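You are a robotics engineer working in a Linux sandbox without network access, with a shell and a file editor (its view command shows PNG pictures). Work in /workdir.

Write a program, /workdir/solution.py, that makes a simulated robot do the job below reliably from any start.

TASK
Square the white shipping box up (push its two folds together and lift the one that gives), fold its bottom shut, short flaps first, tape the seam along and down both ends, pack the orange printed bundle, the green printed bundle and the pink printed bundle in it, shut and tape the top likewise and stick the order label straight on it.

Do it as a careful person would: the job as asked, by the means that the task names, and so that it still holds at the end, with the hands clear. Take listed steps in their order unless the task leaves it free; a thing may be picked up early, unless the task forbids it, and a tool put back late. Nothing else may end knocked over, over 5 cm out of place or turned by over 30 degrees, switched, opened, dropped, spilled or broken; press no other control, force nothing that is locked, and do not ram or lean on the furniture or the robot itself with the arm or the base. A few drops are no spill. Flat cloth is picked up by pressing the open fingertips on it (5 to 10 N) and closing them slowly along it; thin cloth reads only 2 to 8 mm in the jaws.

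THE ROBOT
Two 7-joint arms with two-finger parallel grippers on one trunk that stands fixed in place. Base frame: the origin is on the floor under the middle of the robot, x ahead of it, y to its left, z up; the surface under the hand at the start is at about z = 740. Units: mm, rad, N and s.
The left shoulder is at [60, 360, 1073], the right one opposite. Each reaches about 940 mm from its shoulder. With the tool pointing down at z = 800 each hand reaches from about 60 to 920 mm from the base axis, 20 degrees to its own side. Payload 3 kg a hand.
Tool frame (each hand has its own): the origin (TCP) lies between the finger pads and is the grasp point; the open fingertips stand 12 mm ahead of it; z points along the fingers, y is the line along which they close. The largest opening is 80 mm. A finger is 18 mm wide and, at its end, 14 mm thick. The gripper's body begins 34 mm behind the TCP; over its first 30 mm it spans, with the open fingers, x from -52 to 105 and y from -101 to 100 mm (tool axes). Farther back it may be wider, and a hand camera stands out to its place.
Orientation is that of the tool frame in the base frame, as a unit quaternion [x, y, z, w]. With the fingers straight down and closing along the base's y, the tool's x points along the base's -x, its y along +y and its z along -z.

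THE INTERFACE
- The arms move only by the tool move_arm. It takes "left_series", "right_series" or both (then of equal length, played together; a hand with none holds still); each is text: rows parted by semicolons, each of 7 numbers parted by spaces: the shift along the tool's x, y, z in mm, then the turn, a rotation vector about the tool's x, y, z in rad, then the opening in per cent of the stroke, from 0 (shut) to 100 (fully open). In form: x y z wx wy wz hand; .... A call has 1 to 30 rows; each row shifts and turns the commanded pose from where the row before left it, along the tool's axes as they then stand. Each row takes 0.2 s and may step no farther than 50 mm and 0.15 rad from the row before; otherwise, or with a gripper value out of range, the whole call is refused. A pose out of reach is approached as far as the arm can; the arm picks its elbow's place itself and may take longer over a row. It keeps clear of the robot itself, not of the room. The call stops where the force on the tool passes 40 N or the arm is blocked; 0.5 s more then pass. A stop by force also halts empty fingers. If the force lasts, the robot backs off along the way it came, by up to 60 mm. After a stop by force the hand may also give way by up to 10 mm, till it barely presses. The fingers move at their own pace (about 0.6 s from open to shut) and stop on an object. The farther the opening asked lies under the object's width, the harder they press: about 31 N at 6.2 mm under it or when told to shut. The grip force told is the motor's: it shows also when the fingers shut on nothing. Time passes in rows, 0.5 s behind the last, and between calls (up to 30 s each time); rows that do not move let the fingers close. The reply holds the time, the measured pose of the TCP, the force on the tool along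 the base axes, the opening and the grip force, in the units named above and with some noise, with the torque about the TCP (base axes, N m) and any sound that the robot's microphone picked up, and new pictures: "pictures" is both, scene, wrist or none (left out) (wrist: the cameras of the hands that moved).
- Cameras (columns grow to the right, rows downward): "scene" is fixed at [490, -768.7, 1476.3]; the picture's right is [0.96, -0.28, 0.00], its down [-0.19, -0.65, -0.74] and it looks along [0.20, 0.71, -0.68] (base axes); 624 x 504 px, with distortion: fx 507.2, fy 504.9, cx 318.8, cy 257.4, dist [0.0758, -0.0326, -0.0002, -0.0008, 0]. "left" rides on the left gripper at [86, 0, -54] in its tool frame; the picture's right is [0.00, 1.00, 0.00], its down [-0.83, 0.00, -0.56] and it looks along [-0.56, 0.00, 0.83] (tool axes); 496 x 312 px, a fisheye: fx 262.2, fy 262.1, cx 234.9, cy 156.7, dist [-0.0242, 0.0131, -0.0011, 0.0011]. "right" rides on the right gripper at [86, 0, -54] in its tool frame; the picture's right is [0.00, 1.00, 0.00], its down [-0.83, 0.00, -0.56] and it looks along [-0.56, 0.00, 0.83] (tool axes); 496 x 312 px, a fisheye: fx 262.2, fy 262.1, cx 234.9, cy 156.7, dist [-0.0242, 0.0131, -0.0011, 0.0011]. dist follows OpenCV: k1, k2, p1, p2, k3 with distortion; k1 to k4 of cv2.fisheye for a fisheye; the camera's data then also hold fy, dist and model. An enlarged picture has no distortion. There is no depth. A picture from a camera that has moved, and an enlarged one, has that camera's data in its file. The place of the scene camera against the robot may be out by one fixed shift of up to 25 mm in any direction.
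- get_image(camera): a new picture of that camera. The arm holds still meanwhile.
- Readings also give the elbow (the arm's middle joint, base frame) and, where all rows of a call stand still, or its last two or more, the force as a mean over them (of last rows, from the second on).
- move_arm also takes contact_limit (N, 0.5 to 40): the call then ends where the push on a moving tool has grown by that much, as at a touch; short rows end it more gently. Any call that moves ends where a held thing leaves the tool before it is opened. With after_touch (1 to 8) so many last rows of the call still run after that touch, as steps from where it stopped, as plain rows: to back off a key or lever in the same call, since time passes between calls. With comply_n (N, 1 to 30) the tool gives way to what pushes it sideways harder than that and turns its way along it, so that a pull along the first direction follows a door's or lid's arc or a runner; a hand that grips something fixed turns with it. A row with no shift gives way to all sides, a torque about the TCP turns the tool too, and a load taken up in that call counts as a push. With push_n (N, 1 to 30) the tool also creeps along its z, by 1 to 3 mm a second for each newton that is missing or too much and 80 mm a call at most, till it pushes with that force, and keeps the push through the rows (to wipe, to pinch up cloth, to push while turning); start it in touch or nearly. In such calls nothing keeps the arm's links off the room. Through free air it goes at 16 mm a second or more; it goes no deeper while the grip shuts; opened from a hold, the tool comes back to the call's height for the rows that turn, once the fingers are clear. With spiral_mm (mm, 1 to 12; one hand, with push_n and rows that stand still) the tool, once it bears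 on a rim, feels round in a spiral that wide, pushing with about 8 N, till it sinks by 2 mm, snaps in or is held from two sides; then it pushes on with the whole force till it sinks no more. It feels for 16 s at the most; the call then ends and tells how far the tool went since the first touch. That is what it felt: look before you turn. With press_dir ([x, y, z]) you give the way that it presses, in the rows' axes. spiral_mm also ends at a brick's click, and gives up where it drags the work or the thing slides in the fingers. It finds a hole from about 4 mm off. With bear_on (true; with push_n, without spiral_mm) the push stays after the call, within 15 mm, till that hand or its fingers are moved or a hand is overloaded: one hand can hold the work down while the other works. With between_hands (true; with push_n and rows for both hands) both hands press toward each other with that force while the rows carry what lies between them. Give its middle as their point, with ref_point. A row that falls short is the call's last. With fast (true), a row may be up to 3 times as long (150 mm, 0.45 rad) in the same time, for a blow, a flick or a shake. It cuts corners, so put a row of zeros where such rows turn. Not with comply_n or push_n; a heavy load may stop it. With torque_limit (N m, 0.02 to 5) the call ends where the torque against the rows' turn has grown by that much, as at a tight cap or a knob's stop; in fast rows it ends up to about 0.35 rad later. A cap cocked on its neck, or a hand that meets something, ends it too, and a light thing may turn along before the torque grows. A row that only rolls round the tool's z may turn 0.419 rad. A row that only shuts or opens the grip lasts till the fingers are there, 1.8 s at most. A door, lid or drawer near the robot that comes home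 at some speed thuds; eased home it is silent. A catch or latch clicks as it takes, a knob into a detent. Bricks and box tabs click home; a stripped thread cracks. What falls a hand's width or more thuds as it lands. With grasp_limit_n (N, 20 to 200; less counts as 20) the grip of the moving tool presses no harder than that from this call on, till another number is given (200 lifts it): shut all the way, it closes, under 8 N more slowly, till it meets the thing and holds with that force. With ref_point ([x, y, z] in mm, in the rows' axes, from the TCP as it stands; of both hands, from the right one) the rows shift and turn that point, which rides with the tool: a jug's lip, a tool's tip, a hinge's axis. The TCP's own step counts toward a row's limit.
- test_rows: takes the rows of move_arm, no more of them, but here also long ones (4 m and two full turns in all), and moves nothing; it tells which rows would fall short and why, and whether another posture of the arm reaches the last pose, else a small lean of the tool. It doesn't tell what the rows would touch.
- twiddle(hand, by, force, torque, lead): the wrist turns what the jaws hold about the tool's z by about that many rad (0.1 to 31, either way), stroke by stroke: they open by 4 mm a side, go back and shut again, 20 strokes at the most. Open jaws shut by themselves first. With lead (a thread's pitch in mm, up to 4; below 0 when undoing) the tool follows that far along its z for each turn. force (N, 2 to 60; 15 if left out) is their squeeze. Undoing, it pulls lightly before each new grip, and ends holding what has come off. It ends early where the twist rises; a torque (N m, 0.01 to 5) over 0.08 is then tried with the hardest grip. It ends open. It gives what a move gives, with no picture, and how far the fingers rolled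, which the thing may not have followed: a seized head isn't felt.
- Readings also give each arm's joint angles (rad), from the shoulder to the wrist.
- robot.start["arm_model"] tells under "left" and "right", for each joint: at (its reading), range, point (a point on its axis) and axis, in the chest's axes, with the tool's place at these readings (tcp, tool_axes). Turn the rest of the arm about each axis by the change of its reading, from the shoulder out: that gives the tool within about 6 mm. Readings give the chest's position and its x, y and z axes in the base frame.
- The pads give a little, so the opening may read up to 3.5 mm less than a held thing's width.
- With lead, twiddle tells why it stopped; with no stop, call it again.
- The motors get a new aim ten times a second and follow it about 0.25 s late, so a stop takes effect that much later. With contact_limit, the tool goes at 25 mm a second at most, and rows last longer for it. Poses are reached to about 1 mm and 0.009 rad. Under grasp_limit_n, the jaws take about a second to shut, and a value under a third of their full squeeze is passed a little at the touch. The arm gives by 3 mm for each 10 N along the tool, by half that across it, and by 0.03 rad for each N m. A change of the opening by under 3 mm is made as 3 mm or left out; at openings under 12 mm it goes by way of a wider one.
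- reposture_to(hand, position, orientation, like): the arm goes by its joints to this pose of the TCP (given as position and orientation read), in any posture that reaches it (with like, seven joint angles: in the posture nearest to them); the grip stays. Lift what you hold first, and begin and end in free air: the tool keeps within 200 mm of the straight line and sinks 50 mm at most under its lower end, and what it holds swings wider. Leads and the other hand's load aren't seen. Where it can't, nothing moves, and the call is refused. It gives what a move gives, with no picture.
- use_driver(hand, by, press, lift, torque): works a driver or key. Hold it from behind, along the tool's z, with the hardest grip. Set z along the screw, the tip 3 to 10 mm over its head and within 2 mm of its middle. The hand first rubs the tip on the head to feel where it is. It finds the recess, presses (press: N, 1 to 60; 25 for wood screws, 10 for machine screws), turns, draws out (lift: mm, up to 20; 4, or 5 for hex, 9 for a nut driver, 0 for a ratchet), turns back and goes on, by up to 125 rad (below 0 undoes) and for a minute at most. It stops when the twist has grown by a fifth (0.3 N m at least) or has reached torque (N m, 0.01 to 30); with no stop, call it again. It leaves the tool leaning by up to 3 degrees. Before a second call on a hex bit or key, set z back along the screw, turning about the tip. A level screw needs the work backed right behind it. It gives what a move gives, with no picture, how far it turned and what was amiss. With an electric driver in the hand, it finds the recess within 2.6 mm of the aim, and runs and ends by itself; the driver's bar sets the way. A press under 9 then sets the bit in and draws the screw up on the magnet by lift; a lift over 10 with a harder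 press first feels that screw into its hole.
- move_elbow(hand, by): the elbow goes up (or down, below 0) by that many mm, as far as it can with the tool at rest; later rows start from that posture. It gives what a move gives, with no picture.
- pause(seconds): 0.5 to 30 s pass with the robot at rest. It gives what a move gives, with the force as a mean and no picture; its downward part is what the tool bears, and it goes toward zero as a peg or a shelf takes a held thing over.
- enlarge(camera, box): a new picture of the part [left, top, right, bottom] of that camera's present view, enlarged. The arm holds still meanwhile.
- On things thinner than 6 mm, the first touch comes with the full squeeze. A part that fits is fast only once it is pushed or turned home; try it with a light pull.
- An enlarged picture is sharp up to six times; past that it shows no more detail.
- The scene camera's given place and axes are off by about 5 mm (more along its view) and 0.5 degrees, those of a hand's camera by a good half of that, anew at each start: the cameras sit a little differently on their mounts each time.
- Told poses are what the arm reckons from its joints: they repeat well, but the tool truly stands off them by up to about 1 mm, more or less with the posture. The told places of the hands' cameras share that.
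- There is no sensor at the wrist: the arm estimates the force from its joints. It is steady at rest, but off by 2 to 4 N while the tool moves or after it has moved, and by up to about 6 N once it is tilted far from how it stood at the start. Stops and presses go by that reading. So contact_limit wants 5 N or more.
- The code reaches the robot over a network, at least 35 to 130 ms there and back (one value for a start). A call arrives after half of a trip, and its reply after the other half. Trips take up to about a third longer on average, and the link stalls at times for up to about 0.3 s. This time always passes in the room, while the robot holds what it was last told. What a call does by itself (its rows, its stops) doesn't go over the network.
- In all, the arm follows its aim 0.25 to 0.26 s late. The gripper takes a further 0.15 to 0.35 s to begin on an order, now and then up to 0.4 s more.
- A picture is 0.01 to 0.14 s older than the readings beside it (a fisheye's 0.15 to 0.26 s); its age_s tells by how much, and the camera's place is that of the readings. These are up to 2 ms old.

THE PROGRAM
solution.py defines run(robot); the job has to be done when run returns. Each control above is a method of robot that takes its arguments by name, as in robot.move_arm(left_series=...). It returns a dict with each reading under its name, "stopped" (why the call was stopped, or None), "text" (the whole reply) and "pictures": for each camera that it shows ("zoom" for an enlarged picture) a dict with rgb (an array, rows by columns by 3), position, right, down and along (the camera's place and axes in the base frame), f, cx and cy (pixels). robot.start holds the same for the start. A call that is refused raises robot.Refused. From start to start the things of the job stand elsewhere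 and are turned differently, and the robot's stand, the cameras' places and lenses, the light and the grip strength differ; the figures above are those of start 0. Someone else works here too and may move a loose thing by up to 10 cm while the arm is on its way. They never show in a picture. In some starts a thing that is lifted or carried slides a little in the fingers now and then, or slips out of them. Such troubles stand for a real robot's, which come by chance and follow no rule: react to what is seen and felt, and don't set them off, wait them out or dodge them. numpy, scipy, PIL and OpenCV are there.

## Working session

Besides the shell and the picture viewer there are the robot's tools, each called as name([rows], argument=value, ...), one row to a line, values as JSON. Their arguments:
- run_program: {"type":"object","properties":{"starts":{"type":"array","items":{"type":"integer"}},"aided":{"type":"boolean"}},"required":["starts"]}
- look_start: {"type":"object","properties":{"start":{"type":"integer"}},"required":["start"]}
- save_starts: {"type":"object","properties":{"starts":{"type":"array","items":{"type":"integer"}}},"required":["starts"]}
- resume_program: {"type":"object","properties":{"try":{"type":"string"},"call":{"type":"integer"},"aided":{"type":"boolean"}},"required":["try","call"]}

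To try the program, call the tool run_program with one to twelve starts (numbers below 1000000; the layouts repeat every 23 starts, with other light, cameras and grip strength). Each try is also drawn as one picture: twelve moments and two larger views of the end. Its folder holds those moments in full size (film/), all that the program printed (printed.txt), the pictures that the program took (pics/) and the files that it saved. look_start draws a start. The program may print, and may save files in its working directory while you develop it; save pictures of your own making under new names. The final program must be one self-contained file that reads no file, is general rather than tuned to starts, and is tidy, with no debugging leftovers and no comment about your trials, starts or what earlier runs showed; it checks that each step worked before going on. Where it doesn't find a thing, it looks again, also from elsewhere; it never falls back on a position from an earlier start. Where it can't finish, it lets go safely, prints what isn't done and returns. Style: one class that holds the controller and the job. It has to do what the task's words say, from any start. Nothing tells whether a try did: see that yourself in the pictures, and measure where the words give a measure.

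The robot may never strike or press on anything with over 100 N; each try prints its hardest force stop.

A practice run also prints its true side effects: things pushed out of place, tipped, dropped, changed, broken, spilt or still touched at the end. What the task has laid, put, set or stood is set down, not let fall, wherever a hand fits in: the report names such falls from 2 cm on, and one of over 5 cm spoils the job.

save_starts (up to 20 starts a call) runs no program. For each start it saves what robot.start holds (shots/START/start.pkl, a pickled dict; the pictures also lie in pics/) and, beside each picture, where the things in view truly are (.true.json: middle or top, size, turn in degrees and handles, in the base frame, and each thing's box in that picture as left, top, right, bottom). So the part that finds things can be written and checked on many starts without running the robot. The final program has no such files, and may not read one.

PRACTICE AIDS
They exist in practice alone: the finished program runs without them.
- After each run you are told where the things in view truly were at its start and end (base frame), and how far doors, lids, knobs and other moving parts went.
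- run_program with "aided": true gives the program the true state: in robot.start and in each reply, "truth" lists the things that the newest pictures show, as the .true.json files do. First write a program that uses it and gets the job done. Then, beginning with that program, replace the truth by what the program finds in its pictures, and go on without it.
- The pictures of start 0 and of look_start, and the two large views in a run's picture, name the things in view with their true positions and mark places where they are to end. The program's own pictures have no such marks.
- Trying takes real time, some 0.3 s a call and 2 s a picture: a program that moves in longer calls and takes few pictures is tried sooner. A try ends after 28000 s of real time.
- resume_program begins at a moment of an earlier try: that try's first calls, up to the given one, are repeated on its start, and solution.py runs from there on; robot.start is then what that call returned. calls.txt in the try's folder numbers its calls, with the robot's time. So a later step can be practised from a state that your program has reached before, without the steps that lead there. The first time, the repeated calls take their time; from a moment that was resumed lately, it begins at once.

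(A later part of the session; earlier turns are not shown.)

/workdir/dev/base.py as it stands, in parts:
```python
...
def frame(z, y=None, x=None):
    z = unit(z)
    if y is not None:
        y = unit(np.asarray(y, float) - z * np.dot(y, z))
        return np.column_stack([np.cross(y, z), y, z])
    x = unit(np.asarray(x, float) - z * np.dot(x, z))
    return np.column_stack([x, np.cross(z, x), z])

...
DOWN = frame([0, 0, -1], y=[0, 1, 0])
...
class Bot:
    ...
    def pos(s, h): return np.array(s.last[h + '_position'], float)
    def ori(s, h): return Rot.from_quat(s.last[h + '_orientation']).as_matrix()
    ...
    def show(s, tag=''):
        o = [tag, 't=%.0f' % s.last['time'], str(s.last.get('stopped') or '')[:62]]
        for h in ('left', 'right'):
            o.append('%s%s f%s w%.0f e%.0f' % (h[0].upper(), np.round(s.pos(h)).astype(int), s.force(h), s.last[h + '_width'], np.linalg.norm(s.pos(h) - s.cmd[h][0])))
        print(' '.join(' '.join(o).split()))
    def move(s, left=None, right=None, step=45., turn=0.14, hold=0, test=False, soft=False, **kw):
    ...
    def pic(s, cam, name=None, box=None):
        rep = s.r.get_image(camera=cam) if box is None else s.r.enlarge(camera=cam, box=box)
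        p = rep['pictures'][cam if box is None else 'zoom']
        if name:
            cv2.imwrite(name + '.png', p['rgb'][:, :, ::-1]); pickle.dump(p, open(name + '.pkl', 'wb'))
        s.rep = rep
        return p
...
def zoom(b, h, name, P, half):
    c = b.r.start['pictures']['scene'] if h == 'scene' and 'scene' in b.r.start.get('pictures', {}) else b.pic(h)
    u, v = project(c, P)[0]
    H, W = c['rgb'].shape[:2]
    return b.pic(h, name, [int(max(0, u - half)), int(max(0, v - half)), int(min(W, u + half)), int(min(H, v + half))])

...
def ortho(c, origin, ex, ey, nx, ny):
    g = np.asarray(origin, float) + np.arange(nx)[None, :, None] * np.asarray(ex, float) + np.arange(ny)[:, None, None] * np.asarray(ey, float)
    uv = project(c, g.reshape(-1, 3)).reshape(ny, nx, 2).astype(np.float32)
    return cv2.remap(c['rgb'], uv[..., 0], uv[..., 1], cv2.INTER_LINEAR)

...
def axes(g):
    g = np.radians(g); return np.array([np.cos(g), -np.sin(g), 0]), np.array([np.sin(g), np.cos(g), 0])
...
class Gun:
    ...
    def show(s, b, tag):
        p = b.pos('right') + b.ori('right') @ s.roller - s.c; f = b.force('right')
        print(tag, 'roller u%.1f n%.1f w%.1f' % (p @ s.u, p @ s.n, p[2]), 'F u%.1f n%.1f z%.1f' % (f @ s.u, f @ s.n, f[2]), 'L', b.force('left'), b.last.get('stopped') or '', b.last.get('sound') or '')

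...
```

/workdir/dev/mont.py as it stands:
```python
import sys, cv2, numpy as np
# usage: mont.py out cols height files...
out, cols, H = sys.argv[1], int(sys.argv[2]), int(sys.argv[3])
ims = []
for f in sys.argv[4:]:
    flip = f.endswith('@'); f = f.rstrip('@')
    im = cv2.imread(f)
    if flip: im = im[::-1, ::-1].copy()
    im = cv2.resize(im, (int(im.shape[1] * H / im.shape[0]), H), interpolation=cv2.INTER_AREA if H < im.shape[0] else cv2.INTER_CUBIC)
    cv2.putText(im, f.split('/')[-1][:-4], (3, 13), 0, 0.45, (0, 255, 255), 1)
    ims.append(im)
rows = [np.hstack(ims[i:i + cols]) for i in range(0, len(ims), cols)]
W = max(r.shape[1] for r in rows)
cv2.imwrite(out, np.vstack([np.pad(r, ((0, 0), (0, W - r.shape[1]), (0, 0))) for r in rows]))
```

View /tmp/m.png

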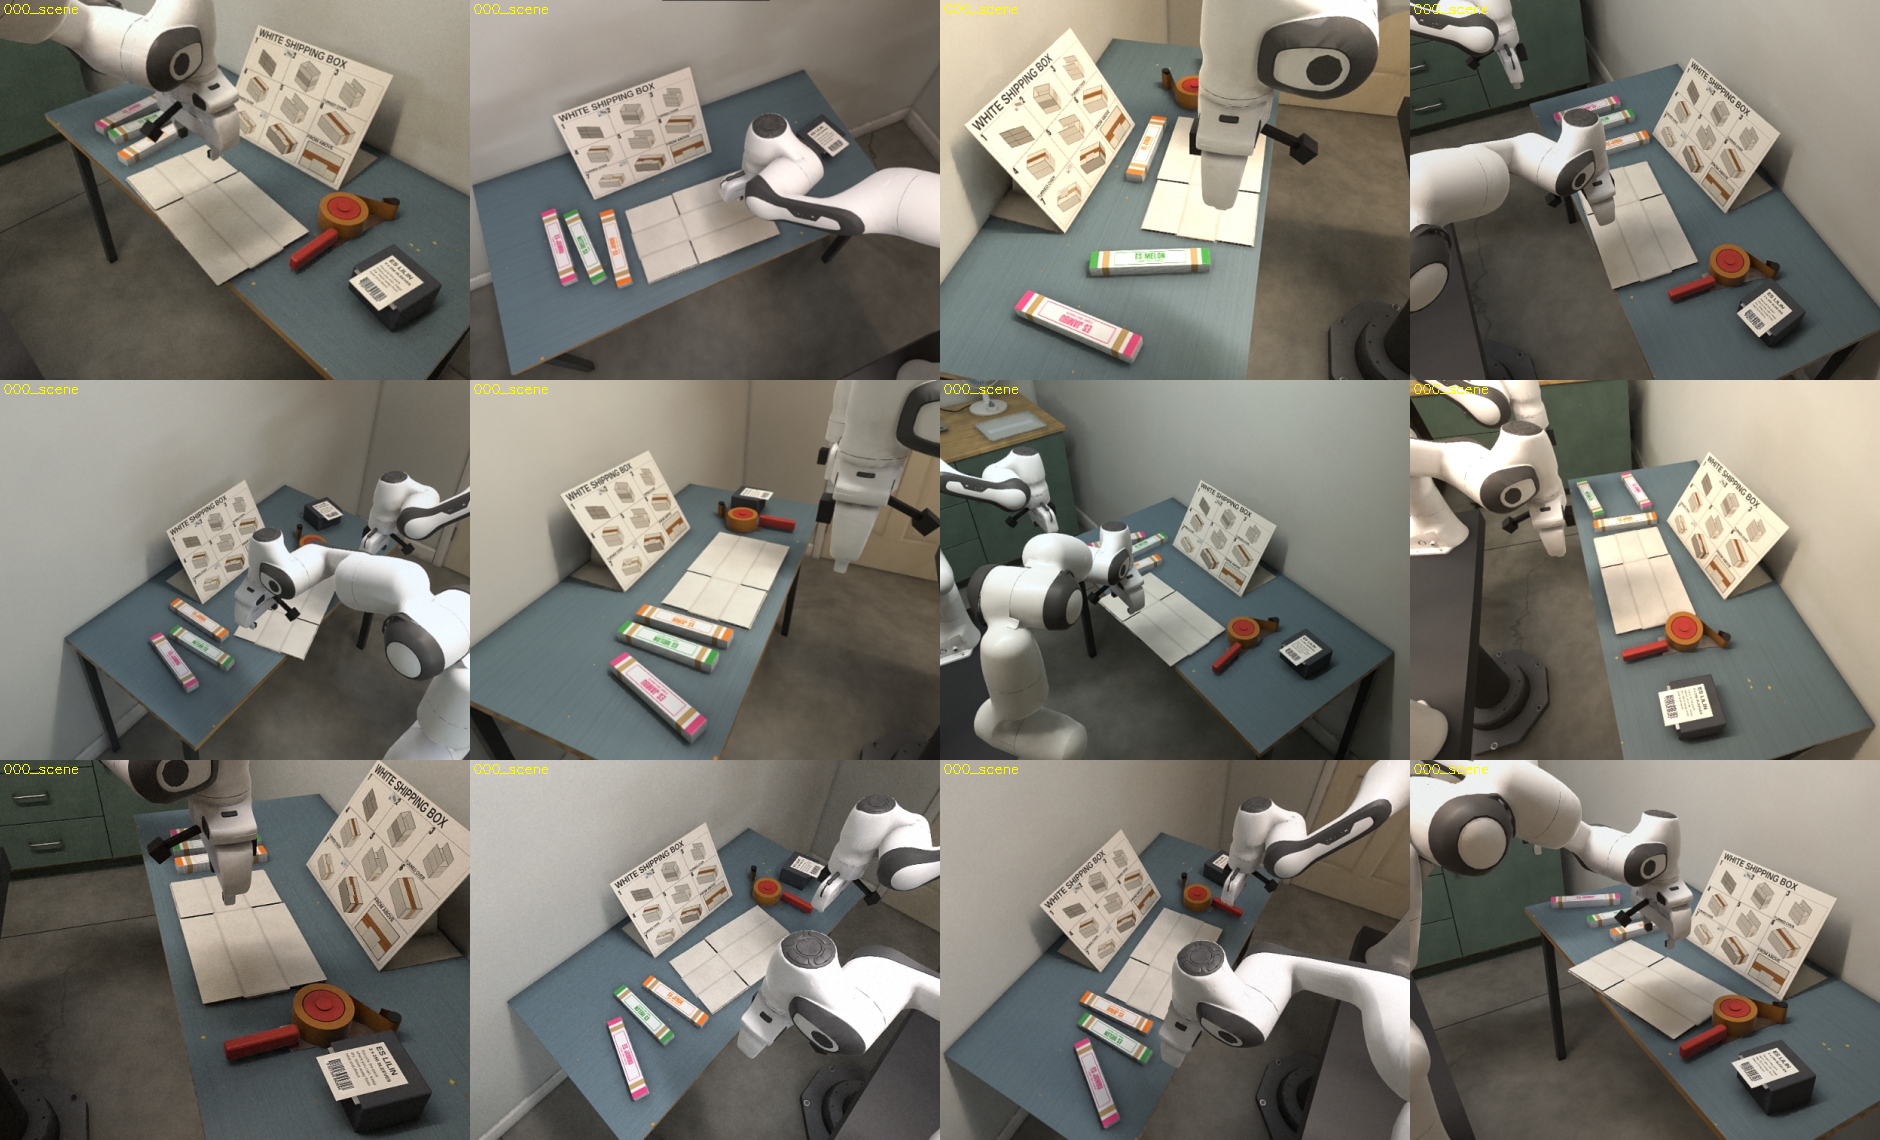

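```bash
cd /workdir; cat runs/045_start0/printed.txt | cut -c1-200; cat > dev/e1.py <<'EOF'
def lab(b, tag, P, half=60):
    zoom(b, 'scene', tag, P, half); b.show(tag); b.pic('scene')
    for t in b.rep['truth']:
        if t['name'] == 'order label': print('    ', t['name'], t['centre'], t['yaw'], t['tilt'], t['foot_top_z'], t['size'], 'in tool', b.ori('right').T @ (t['centre'] - b.pos('right')))
def job(b, robot):
    X = np.array([1., 0, 0]); bar = np.array([737, -465, 815.])
    u, n = axes(19); c = np.array([654.5, -84, 913.7]) + 40 * n
    def Rp(th, d=X): return frame(np.cos(np.radians(th)) * d - np.sin(np.radians(th)) * Z, x=np.cross(Z, d))
    b.move(left=([550, 300, 1150],))
    R = Rp(32); P = bar - 18 * R[:, 2] + 2 * Z
    b.move(right=[([600, -465, 950], DOWN), ([620, -465, 950], Rp(90)), (P - 80 * R[:, 2] + 20 * Z, R, 50), (P - 30 * R[:, 2],)]); print(b.last['right_joint angles'])
    b.move(right=(P,), step=4, hold=1); lab(b, 'a', bar, 40)
    b.move(right=(P, R, 0), hold=5); lab(b, 'b', bar, 40)
    b.move(right=(P + [-5, 0, 20],), step=3); b.move(right=(P + [0, 0, 120],), step=5, hold=1); lab(b, 'c', bar + [20, 0, 70], 90)
    b.move(right=(P + [-50, 0, 250], Rp(45)), step=15, hold=3); lab(b, 'd', bar + [0, 0, 220], 90)
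    def at(s, h, th): return (c + s * u + h * Z, Rp(th, u))
    b.move(right=at(-15, 130, 45), step=15, hold=3); lab(b, 'e', c + 60 * Z, 70); print(b.last['right_joint angles'])
EOF
cat dev/base.py dev/e1.py > solution.py
```

```text
[0.414, 0.656, -0.572, 2.044, 2.721, 0.564, -0.946]
a t=784 L[ 601 250 1051] f[-0.6 1.1 -3. ] w0 e0 R[ 724 -466 820] f[-0.3 -0.5 -3.2] w40 e1
     order label [773.0, -465.0, 815.0] -90.0 0 [814.0, 816.0] [76.0, 114.0, 0.0]
     label feeder [799.0, -465.0, 777.0] -90.0 0 [740.0, 815.0] [120.0, 118.0, 75.0]
b t=786 L[ 600 250 1051] f[-0.6 0.8 -2.9] w0 e1 R[ 724 -466 832] f[-4.8 -2.1 13.8] w1 e8
     order label [775.0, -465.0, 824.0] -90.0 0 [815.0, 833.0] [76.0, 114.0, 0.0]
     label feeder [799.0, -465.0, 777.0] -90.0 0 [740.0, 815.0] [120.0, 118.0, 75.0]
c t=788 L[ 601 250 1051] f[-0.8 0.9 -2.7] w0 e0 R[ 720 -466 843] f[-1.1 -1.2 -2.5] w0 e2
     order label [769.0, -465.0, 830.0] -90.0 15 [815.0, 846.0] [76.0, 114.0, 0.0]
     label feeder [799.0, -465.0, 777.0] -90.0 0 [740.0, 815.0] [120.0, 118.0, 75.0]
d t=791 L[ 601 250 1051] f[-0.7 1. -2.7] w0 e0 R[ 724 -465 874] f[-0.1 -1.6 -3.9] w0 e1
     order label [769.0, -464.0, 846.0] -90.0 34 [815.0, 876.0] [76.0, 114.0, 0.0]
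     label feeder [799.0, -465.0, 777.0] -90.0 0 [740.0, 815.0] [120.0, 118.0, 75.0]
e t=795 L[ 601 250 1051] f[-0.6 1.1 -2.6] w0 e0 R[ 724 -466 942] f[-0.1 -2.7 -3.1] w0 e2
     order label [763.0, -465.0, 907.0] -90.0 45 [870.0, 945.0] [76.0, 114.0, 0.0]
     label feeder [799.0, -465.0, 777.0] -90.0 0 [740.0, 815.0] [120.0, 118.0, 75.0]
f t=798 L[ 601 249 1051] f[-0.3 0.9 -2. ] w0 e0 R[ 724 -466 992] f[ 0.9 -0.1 -0.6] w0 e2
     order label [739.0, -464.0, 942.0] -90.0 74 [887.0, 997.0] [76.0, 114.0, 0.0]
     label feeder [799.0, -465.0, 777.0] -90.0 0 [740.0, 815.0] [120.0, 118.0, 75.0]
```

resume_program(try="036_start0", call=198, aided=true)

```text
start 0: the program ran to its end; ended at 514 s after 19 calls; force stops 3, the hardest at 49 N; side effects: order label is still touched; picture: runs/046_start0/film.png
truly, at the start (base frame, mm): white shipping box middle [703.0, 70.0, 742.0], turned -90.0 degrees; orange printed bundle middle [728.0, 265.0, 754.0], turned 1.0 degrees; white shipping box inside top [663.0, 70.0, 823.0], turned -90.0 degrees; green printed bundle middle [734.0, 340.0, 754.0], turned -1.0 degrees; pink printed bundle middle [692.0, 502.0, 754.0], turned 147.0 degrees; order label middle [773.0, -465.0, 815.0], turned -90.0 degrees; white shipping box right bottom flap middle [621.0, -145.0, 745.0], turned to -0.0 degrees (shut 90.0, open 0.0); white shipping box right wall middle [703.0, -145.0, 745.0], turned to 2.0 degrees (shut 90.0, open 0.0); red tape gun middle [742.0, -326.0, 769.0], turned 2.0 degrees; white shipping box back bottom flap middle [617.0, -90.0, 751.0], turned to 0.0 degrees (shut 90.0, open 0.0); white shipping box back wall middle [703.0, -90.0, 751.0], turned to 178.0 degrees (shut 90.0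, open 0.0); white shipping box right top flap middle [785.0, -145.0, 745.0], turned to -0.0 degrees (shut 90.0, open 0.0); white shipping box back top flap middle [789.0, -90.0, 751.0], turned to 0.0 degrees (shut 90.0, open 0.0); white shipping box left bottom flap middle [621.0, 125.0, 748.0], turned to 0.0 degrees (shut 90.0, open 0.0); label feeder middle [799.0, -465.0, 777.0], turned -90.0 degrees; white shipping box left wall middle [703.0, 125.0, 748.0], turned to 2.0 degrees (shut 90.0, open 0.0)
truly, at the end (base frame, mm): white shipping box middle [630.0, -161.0, 866.0], turned -19.0 degrees; orange printed bundle middle [728.0, 265.0, 754.0], turned 1.0 degrees; white shipping box inside top [657.0, -84.0, 906.0], turned -19.0 degrees; green printed bundle middle [734.0, 340.0, 754.0], turned -1.0 degrees; pink printed bundle middle [692.0, 502.0, 754.0], turned 147.0 degrees; order label middle [683.0, -52.0, 1002.0], turned -108.0 degrees; white shipping box back bottom flap middle [672.0, -46.0, 912.0], turned to 90.4 degrees (shut 90.0, open 0.0); white shipping box front bottom flap middle [644.0, -123.0, 912.0], turned to 90.2 degrees (shut 90.0, open 0.0); white shipping box left bottom flap middle [567.0, -52.0, 903.0], turned to 97.4 degrees (shut 90.0, open 0.0); white shipping box right bottom flap middle [749.0, -116.0, 907.0], turned to 91.2 degrees (shut 90.0, open 0.0); white shipping box back wall middle [686.0, -7.0, 866.0], turned to 90.5 degrees (shut 90.0, open 0.0); white shipping box left wall middle [529.0, -39.0, 866.0], turned to 89.5 degrees (shut 90.0, open 0.0); white shipping box right wall middle [787.0, -130.0, 866.0], turned to 89.5 degrees (shut 90.0, open 0.0); white shipping box back top flap middle [685.0, -8.0, 780.0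], turned to 1.6 degrees (shut 90.0, open 0.0); white shipping box left top flap middle [529.0, -39.0, 784.0], turned to 0.0 degrees (shut 90.0, open 0.0); white shipping box front top flap middle [630.0, -161.0, 780.0], turned to -0.0 degrees (shut 90.0, open 0.0)
truly, parts that move: white shipping box right bottom flap turns from 90 (shut) to 0 (open) degrees: -0 at the start, -1.3 to 149.8 on the way, 91.2 at the end; white shipping box right wall turns from 90 (shut) to 0 (open) degrees: 2 at the start, 2 to 135 on the way, 89.5 at the end; white shipping box back bottom flap turns from 90 (shut) to 0 (open) degrees: 0 at the start, 0 to 90.4 on the way, 90.4 at the end; white shipping box back wall turns from 90 (shut) to 0 (open) degrees: 178 at the start, 45 to 178 on the way, 90.5 at the end; white shipping box right top flap turns from 90 (shut) to 0 (open) degrees: -0 at the start, -0 to -0 on the way, 0 at the end; white shipping box back top flap turns from 90 (shut) to 0 (open) degrees: 0 at the start, 0 to 1.6 on the way, 1.6 at the end; white shipping box left bottom flap turns from 90 (shut) to 0 (open) degrees: 0 at the start, 0 to 159.9 on the way, 97.4 at the end; white shipping box left wall turns from 90 (shut) to 0 (open) degrees: 2 at the start, 2 to 135 on the way, 89.5 at the end
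[-0.077, 0.546, -0.089, 2.019, 2.789, 0.459, -1.299]
a t=491 L[ 550 300 1150] f[-1.1 3.9 -4.8] w32 e0 R[ 723 -464 827] f[-0.4 -1.9 -3.4] w40 e2
     order label [773.0, -465.0, 815.0] -90.0 0 [814.0, 816.0] [76.0, 114.0, 0.0] in tool [-0.7 16.6 48.4]
b t=494 L[ 550 300 1150] f[-1.3 3.8 -4.9] w32 e0 R[ 725 -464 832] f[-0.2 -2.5 6.4] w0 e7
     order label [770.0, -465.0, 835.0] -90.0 33 [815.0, 855.0] [76.0, 114.0, 0.0] in tool [-0.7 25.7 37.3]
c t=501 L[ 550 300 1150] f[-1. 4. -5.2] w32 e0 R[ 724 -464 947] f[-1.1 -0.7 -4. ] w0 e2
     order label [762.0, -465.0, 912.0] -90.0 45 [874.0, 949.0] [76.0, 114.0, 0.0] in tool [-0.5 -9.5 50.7]
d t=504 L[ 550 300 1150] f[-1.5 4.1 -4.8] w32 e0 R[ 673 -464 1077] f[ 0.3 -0.6 -3. ] w0 e2
     order label [704.0, -465.0, 1035.0] -90.0 55 [989.0, 1080.0] [76.0, 114.0, 0.0] in tool [-0.8 -7.7 51.1]
e t=514 L[ 550 300 1150] f[-2.9 3.8 -4.9] w32 e0 R[ 653 -41 1044] f[ 0.3 -1.6 -2.4] w0 e1
     order label [683.0, -52.0, 1002.0] -108.0 55 [957.0, 1047.0] [76.0, 114.0, 0.0] in tool [-0.8 -7.4 52.3]
[1.836, 1.166, -1.491, 1.977, 0.923, 0.593, 1.991]
```

```bash
cd /workdir; python3 dev/mont.py /tmp/m.png 5 380 runs/046_start0/{a,b,c,d,e}.png; tail -4 runs/046_start0/calls.txt | cut -c1-150
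```

```text
214 512.7 s move_arm
215 513.7 s move_arm
216 513.7 s enlarge
217 513.8 s get_image
```

View /tmp/m.png

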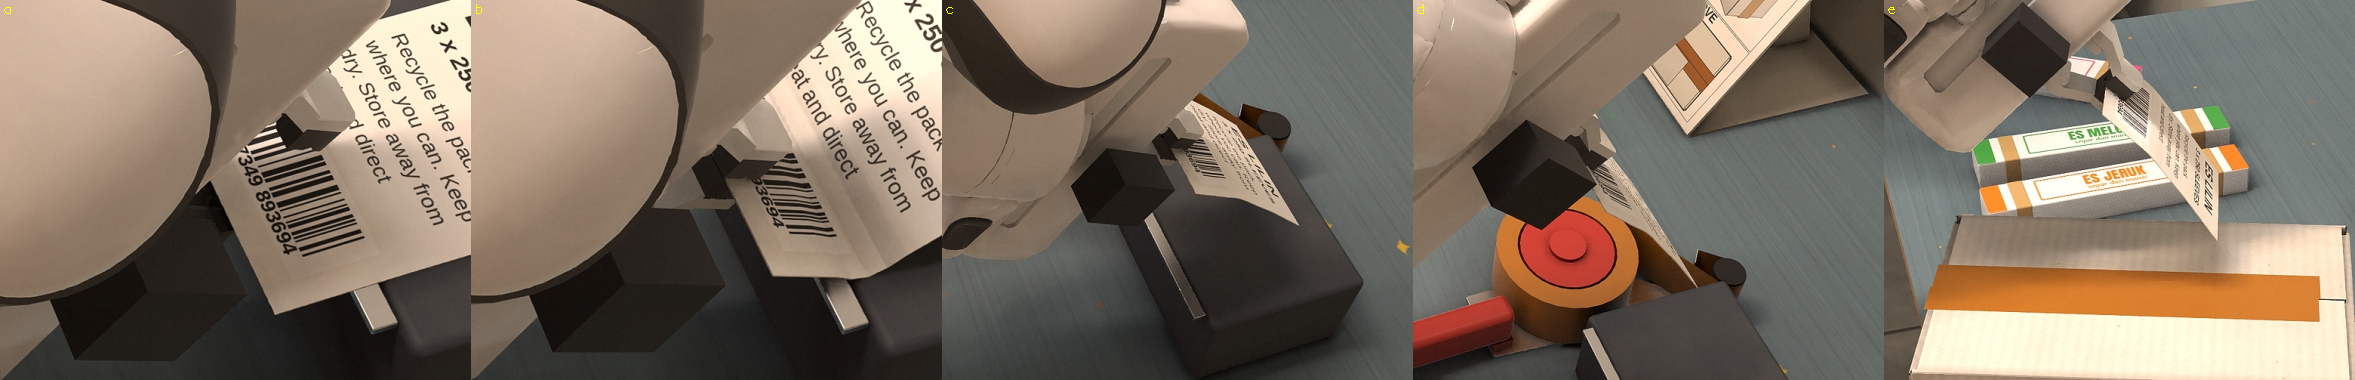

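```bash
cd /workdir; cat > dev/e1.py <<'EOF'
def lab(b, tag, P, half=60):
    zoom(b, 'scene', tag, P, half); b.show(tag); b.pic('scene')
    u, n = axes(19); c = np.array([657, -84, 913.7])
    for t in b.rep['truth']:
        if t['name'] == 'order label': print('    ', round((t['centre'] - c) @ u), round((t['centre'] - c) @ n), t['centre'][2], t['yaw'], t['tilt'], t['foot_top_z'], t['size'])
def job(b, robot):
    u, n = axes(19); c = np.array([657, -84, 913.7]) + 40 * n
    def Rp(th, d): return frame(np.cos(np.radians(th)) * d - np.sin(np.radians(th)) * Z, x=np.cross(Z, d))
    def at(s, h, th, g=None): return (c + s * u + h * Z, Rp(th, u), g)
    b.move(right=at(-7, 95, 45), step=15); b.move(right=at(-7, 86, 45), step=3, hold=2); lab(b, 'a', c + 40 * Z, 55)
    def arc(ph, L, th): return at(57 - L * np.cos(np.radians(ph)), L * np.sin(np.radians(ph)), th)
    b.move(right=[arc(45, 106, 46), arc(35, 106, 50)], step=4, hold=2); lab(b, 'b', c + 30 * Z, 55)
    b.move(right=[arc(25, 105, 56), arc(15, 104, 66)], step=4, hold=2); lab(b, 'c', c + 20 * Z, 55)
    b.move(right=[at(-42, 17, 80)], step=3, hold=2); lab(b, 'd', c + 20 * Z, 55)
    b.move(right=[at(-42, 18, 85, 25)], hold=4); lab(b, 'e', c + 20 * Z, 55)
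    b.move(right=[at(-55, 22, 85, 25), at(-75, 30, 85)], step=3, hold=2); lab(b, 'f', c + 20 * Z, 55)
    b.move(right=[at(-90, 100, 85, 25)], step=8, hold=2); lab(b, 'g', c + 20 * Z, 55); print(b.last['right_joint angles'])
EOF
cat dev/base.py dev/e1.py > solution.py
```

```text
(no output)
```

resume_program(try="046_start0", call=217, aided=true)

```text
start 0: the program ran to its end; ended at 533 s after 22 calls; force stops 0; side effects: none; picture: runs/047_start0/film.png
truly, at the start (base frame, mm): white shipping box middle [703.0, 70.0, 742.0], turned -90.0 degrees; orange printed bundle middle [728.0, 265.0, 754.0], turned 1.0 degrees; white shipping box inside top [663.0, 70.0, 823.0], turned -90.0 degrees; green printed bundle middle [734.0, 340.0, 754.0], turned -1.0 degrees; pink printed bundle middle [692.0, 502.0, 754.0], turned 147.0 degrees; order label middle [773.0, -465.0, 815.0], turned -90.0 degrees; white shipping box right bottom flap middle [621.0, -145.0, 745.0], turned to -0.0 degrees (shut 90.0, open 0.0); white shipping box right wall middle [703.0, -145.0, 745.0], turned to 2.0 degrees (shut 90.0, open 0.0); red tape gun middle [742.0, -326.0, 769.0], turned 2.0 degrees; white shipping box back bottom flap middle [617.0, -90.0, 751.0], turned to 0.0 degrees (shut 90.0, open 0.0); white shipping box back wall middle [703.0, -90.0, 751.0], turned to 178.0 degrees (shut 90.0, open 0.0); white shipping box right top flap middle [785.0, -145.0, 745.0], turned to -0.0 degrees (shut 90.0, open 0.0); white shipping box back top flap middle [789.0, -90.0, 751.0], turned to 0.0 degrees (shut 90.0, open 0.0); white shipping box left bottom flap middle [621.0, 125.0, 748.0], turned to 0.0 degrees (shut 90.0, open 0.0); label feeder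 middle [799.0, -465.0, 777.0], turned -90.0 degrees; white shipping box left wall middle [703.0, 125.0, 748.0], turned to 2.0 degrees (shut 90.0, open 0.0)
truly, at the end (base frame, mm): white shipping box middle [626.0, -160.0, 866.0], turned -19.0 degrees; orange printed bundle middle [728.0, 265.0, 754.0], turned 1.0 degrees; white shipping box inside top [653.0, -83.0, 906.0], turned -19.0 degrees; green printed bundle middle [734.0, 340.0, 754.0], turned -1.0 degrees; pink printed bundle middle [692.0, 502.0, 754.0], turned 147.0 degrees; order label middle [663.0, -45.0, 914.0], turned -109.0 degrees; white shipping box left bottom flap middle [562.0, -52.0, 903.0], turned to 97.2 degrees (shut 90.0, open 0.0); white shipping box back bottom flap middle [668.0, -45.0, 912.0], turned to 90.3 degrees (shut 90.0, open 0.0); white shipping box front bottom flap middle [640.0, -122.0, 912.0], turned to 90.1 degrees (shut 90.0, open 0.0); white shipping box left wall middle [524.0, -38.0, 866.0], turned to 89.5 degrees (shut 90.0, open 0.0); white shipping box back wall middle [681.0, -6.0, 866.0], turned to 90.5 degrees (shut 90.0, open 0.0); white shipping box right bottom flap middle [745.0, -115.0, 907.0], turned to 91.0 degrees (shut 90.0, open 0.0); white shipping box left top flap middle [524.0, -38.0, 784.0], turned to 0.0 degrees (shut 90.0, open 0.0); white shipping box back top flap middle [681.0, -7.0, 780.0], turned to 1.0 degrees (shut 90.0, open 0.0); white shipping box right wall middle [783.0, -128.0, 866.0], turned to 89.5 degrees (shut 90.0, open 0.0); white shipping box front top flap middle [626.0, -160.0, 780.0], turned to 0.1 degrees (shut 90.0, open 0.0)
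truly, parts that move: white shipping box right bottom flap turns from 90 (shut) to 0 (open) degrees: -0 at the start, -0 to 91.2 on the way, 91 at the end; white shipping box right wall turns from 90 (shut) to 0 (open) degrees: 2 at the start, 2 to 89.5 on the way, 89.5 at the end; white shipping box back bottom flap turns from 90 (shut) to 0 (open) degrees: 0 at the start, 0 to 90.4 on the way, 90.3 at the end; white shipping box back wall turns from 90 (shut) to 0 (open) degrees: 178 at the start, 90.5 to 178 on the way, 90.5 at the end; white shipping box right top flap turns from 90 (shut) to 0 (open) degrees: -0 at the start, -0 to -0 on the way, 0 at the end; white shipping box back top flap turns from 90 (shut) to 0 (open) degrees: 0 at the start, 0 to 1.6 on the way, 1 at the end; white shipping box left bottom flap turns from 90 (shut) to 0 (open) degrees: 0 at the start, 0 to 97.4 on the way, 97.2 at the end; white shipping box left wall turns from 90 (shut) to 0 (open) degrees: 2 at the start, 2 to 89.5 on the way, 89.5 at the end
a t=516 L[ 550 300 1150] f[-2.9 3.7 -4.9] w32 e0 R[ 664 -44 1000] f[ 0.4 -1.3 -1.9] w0 e0
     26 39 958.0 -109.0 54 [913.0, 1003.0] [76.0, 114.0, 0.0]
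b t=520 L[ 550 300 1150] f[-2.2 3.4 -5. ] w32 e0 R[642 -36 974] f[ 1. -0.3 -2. ] w0 e0
     13 39 946.0 -109.0 34 [913.0, 978.0] [76.0, 114.0, 0.0]
c t=523 L[ 550 300 1150] f[-2.1 3.2 -5. ] w32 e0 R[630 -33 944] f[ 4.2 -0.9 4.4] w0 e4
     2 39 931.0 -109.0 0 [913.0, 949.0] [76.0, 114.0, 0.0]
d t=524 L[ 550 300 1150] f[-1.7 3.7 -5.1] w32 e0 R[635 -34 946] f[ 8.8 -3.1 26.6] w1 e16
     4 40 932.0 -109.0 0 [913.0, 951.0] [76.0, 114.0, 0.0]
e t=526 L[ 550 300 1150] f[-1.2 4.2 -4.9] w32 e0 R[630 -32 933] f[0.3 0.3 1.5] w20 e1
     1 40 925.0 -109.0 0 [913.0, 937.0] [76.0, 114.0, 0.0]
f t=530 L[ 550 300 1150] f[-1.3 4.4 -5. ] w32 e0 R[600 -22 943] f[ 1.1 -1.1 -0.6] w20 e1
     -7 39 914.0 -109.0 0 [913.0, 915.0] [76.0, 114.0, 0.0]
g t=533 L[ 550 300 1150] f[-0.7 4.2 -5.1] w32 e0 R[ 585 -17 1013] f[ 0.6 -0.8 -0.4] w20 e1
     -7 39 914.0 -109.0 0 [913.0, 915.0] [76.0, 114.0, 0.0]
[1.724, 0.838, -1.401, 1.831, 0.838, 1.194, 1.983]
```

```bash
cd /workdir; python3 dev/mont.py /tmp/m.png 4 400 runs/047_start0/{a,b,c,d,e,f,g}.png
```

```text
(no output)
```

View /tmp/m.png

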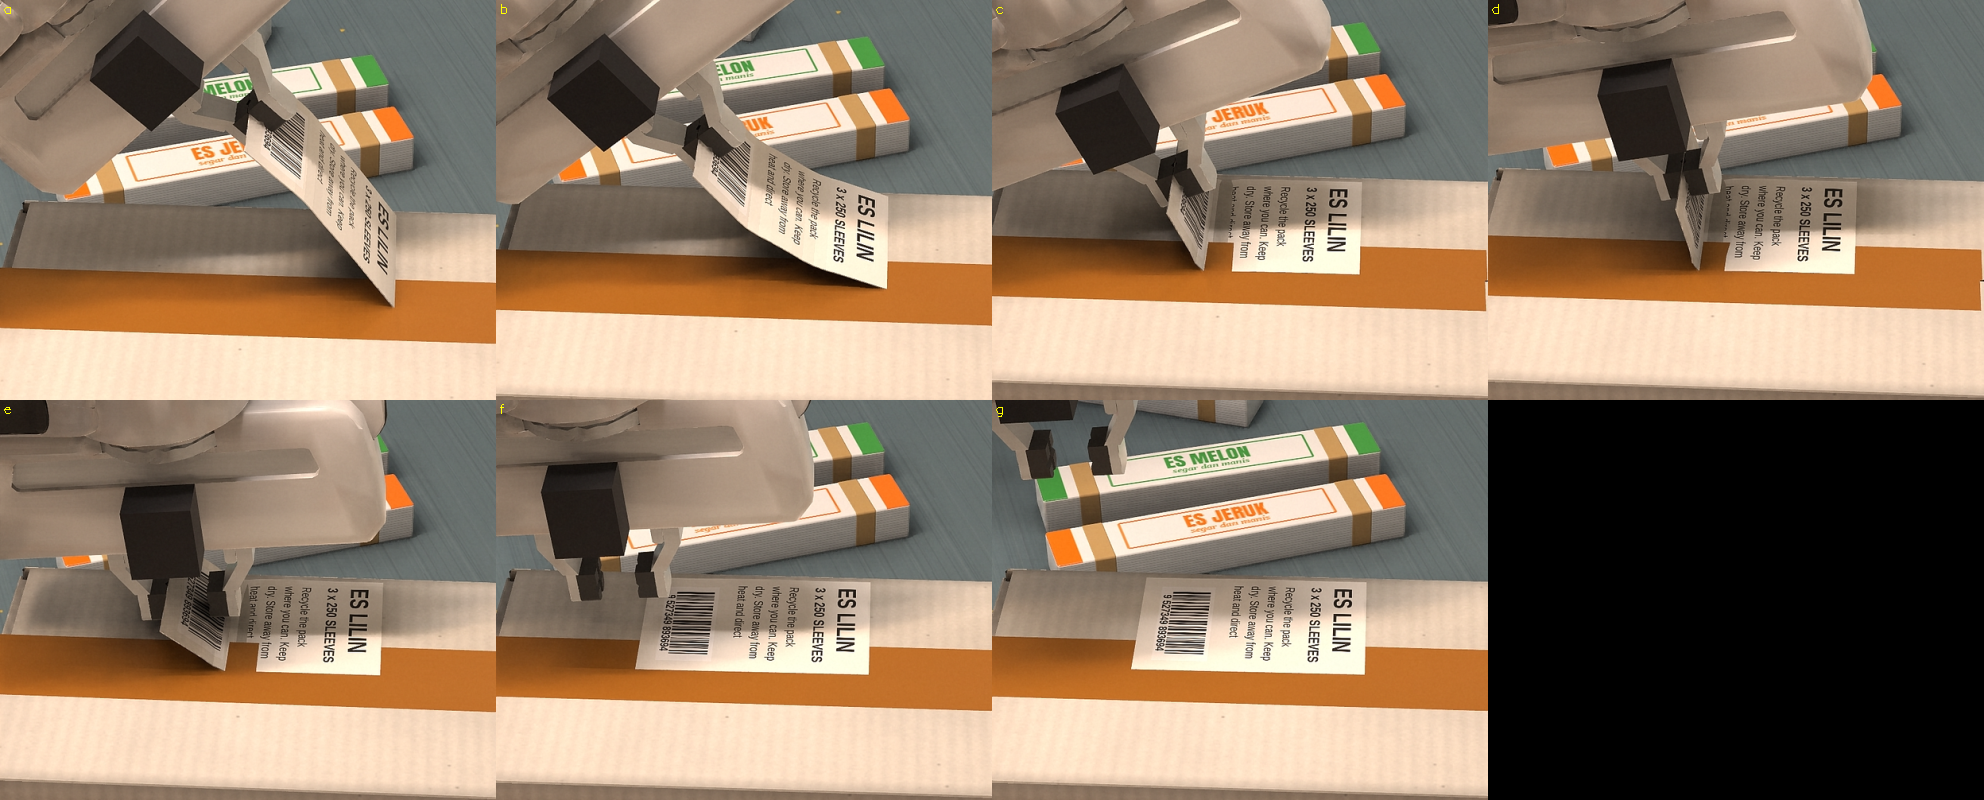

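```bash
cd /workdir; cat > dev/lay.py <<'EOF'
import sys; sys.path.insert(0,'dev')
from base import *
ims=[]
for s in range(20):
    st=pickle.load(open(f'shots/{s}/start.pkl','rb'))
    T={}
    for cam in ('scene','left','right'):
        for t in json.load(open(f'shots/{s}/pics/000_{cam}.true.json'))['things']: T[t['name']]=t
    c=st['pictures']['scene']; k=3.
    im=ortho(c,[1250,750,740],[0,-k,0],[-k,0,0],500,270)[:,:,::-1].copy()
    def px(p): return (int((750-p[1])/k),int((1250-p[0])/k))
    def rect(cx,cy,l,w,yaw,col):
        e=np.array([np.cos(np.radians(yaw)),np.sin(np.radians(yaw))]); f=np.array([-e[1],e[0]])
        P=[np.array([cx,cy])+a*l/2*e+b*w/2*f for a,b in((1,1),(1,-1),(-1,-1),(-1,1))]
        cv2.polylines(im,[np.array([px(p) for p in P])],True,col,1)
    o=[]
    for n,t in T.items():
        if 'size' in t and 'centre' in t:
            if n=='white shipping box':
                e=np.array([np.cos(np.radians(t['yaw'])),np.sin(np.radians(t['yaw']))]); cc=np.array(t['centre'][:2])+80*e
                rect(*cc,430,251,t['yaw'],(0,255,255))
            else: rect(*t['centre'][:2],*t['size'][:2],t['yaw'],(0,0,255))
            o.append('%s(%d,%d,%d)'%(n.split()[0][:3]+n.split()[-1][0],*t['centre'][:2],t['yaw']))
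    for x in (550,600): cv2.line(im,px([x,750]),px([x,-750]),(0,255,0),1)
    rect(665,-60,277,167,-20,(255,0,255))
    cv2.putText(im,str(s),(5,20),0,0.7,(0,255,0),2); ims.append(im)
    print(s,' '.join(sorted(o)))
cv2.imwrite('/tmp/m.png',np.vstack([np.hstack(ims[i:i+4]) for i in range(0,20,4)]))
EOF
python3 dev/lay.py
```

```text
0 greb(734,340,-1) labf(799,-465,-90) orab(728,265,1) ordl(773,-465,-90) pinb(692,502,147) redg(742,-326,2) whib(703,70,-90)
1 greb(728,234,-3) orab(696,145,5) ordl(711,-589,-100) pinb(723,315,6) whib(654,-73,-96)
2 greb(790,336,5) orab(747,253,-5) ordl(797,-504,-75) pinb(821,405,-180) redg(751,-307,5) whib(724,63,-93)
3 greb(749,271,-165) labf(715,-545,-67) orab(853,-87,-90) ordl(691,-555,-67) pinb(842,438,-11) redg(742,-357,-1) whib(673,49,-89)
4 greb(729,480,0) orab(731,357,-2) ordl(833,-398,-78) pinb(709,568,-179) whib(670,129,-94)
5 greb(805,300,4) orab(897,216,180) ordl(875,-541,-110) pinb(834,398,165) redg(773,-357,2) whib(680,23,-74)
6 greb(784,340,-1) orab(778,265,1) ordl(823,-465,-90) pinb(742,463,-19) redg(792,-326,2) whib(753,70,-90)
7 greb(843,400,2) orab(733,300,-4) ordl(897,-426,-92) pinb(779,493,-15)
8 greb(603,434,99) orab(714,252,-3) ordl(695,-482,-95) pinb(801,433,-82) redg(732,-285,0) whib(703,70,-90)
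9 greb(734,340,-1) orab(728,265,1) ordl(773,-465,-90) pinb(740,415,0) redg(742,-326,2) whib(703,70,-90)
10 greb(785,444,-1) orab(744,346,-174) ordl(756,-412,-81) pinb(719,562,160) redg(779,-245,5)
11 greb(734,340,-1) labf(756,-491,-102) orab(777,271,3) ordl(731,-485,-102) pinb(707,462,148) redg(741,-297,-6) whib(736,90,-87)
12 greb(837,299,-8) orab(865,190,176) ordl(715,-538,-98) pinb(776,466,-23) redg(772,-345,4) whib(697,0,-77)
13 greb(734,290,-1) orab(728,215,1) ordl(773,-515,-90) pinb(751,448,126) redg(742,-376,2) whib(703,20,-90)
14 greb(827,454,2) orab(719,241,-31) ordl(823,-515,-90) pinb(790,365,0) redg(792,-376,2) whib(753,20,-90)
15 greb(734,290,-1) orab(728,215,1) ordl(773,-515,-90) pinb(794,407,-10) redg(742,-376,2)
16 greb(763,240,176) orab(783,159,5) ordl(768,-615,-70) pinb(922,374,-167)
17 greb(782,281,-2) orab(758,202,-1) ordl(785,-551,-85) pinb(839,389,-16) whib(679,-3,-85)
18 greb(761,396,-1) orab(764,314,-2) ordl(883,-445,-112) pinb(815,539,26) whib(712,105,-87)
19 greb(927,296,-178) orab(747,210,3) ordl(737,-538,-81) pinb(785,449,-8) redg(802,-348,-9) whib(682,-6,-83)
```

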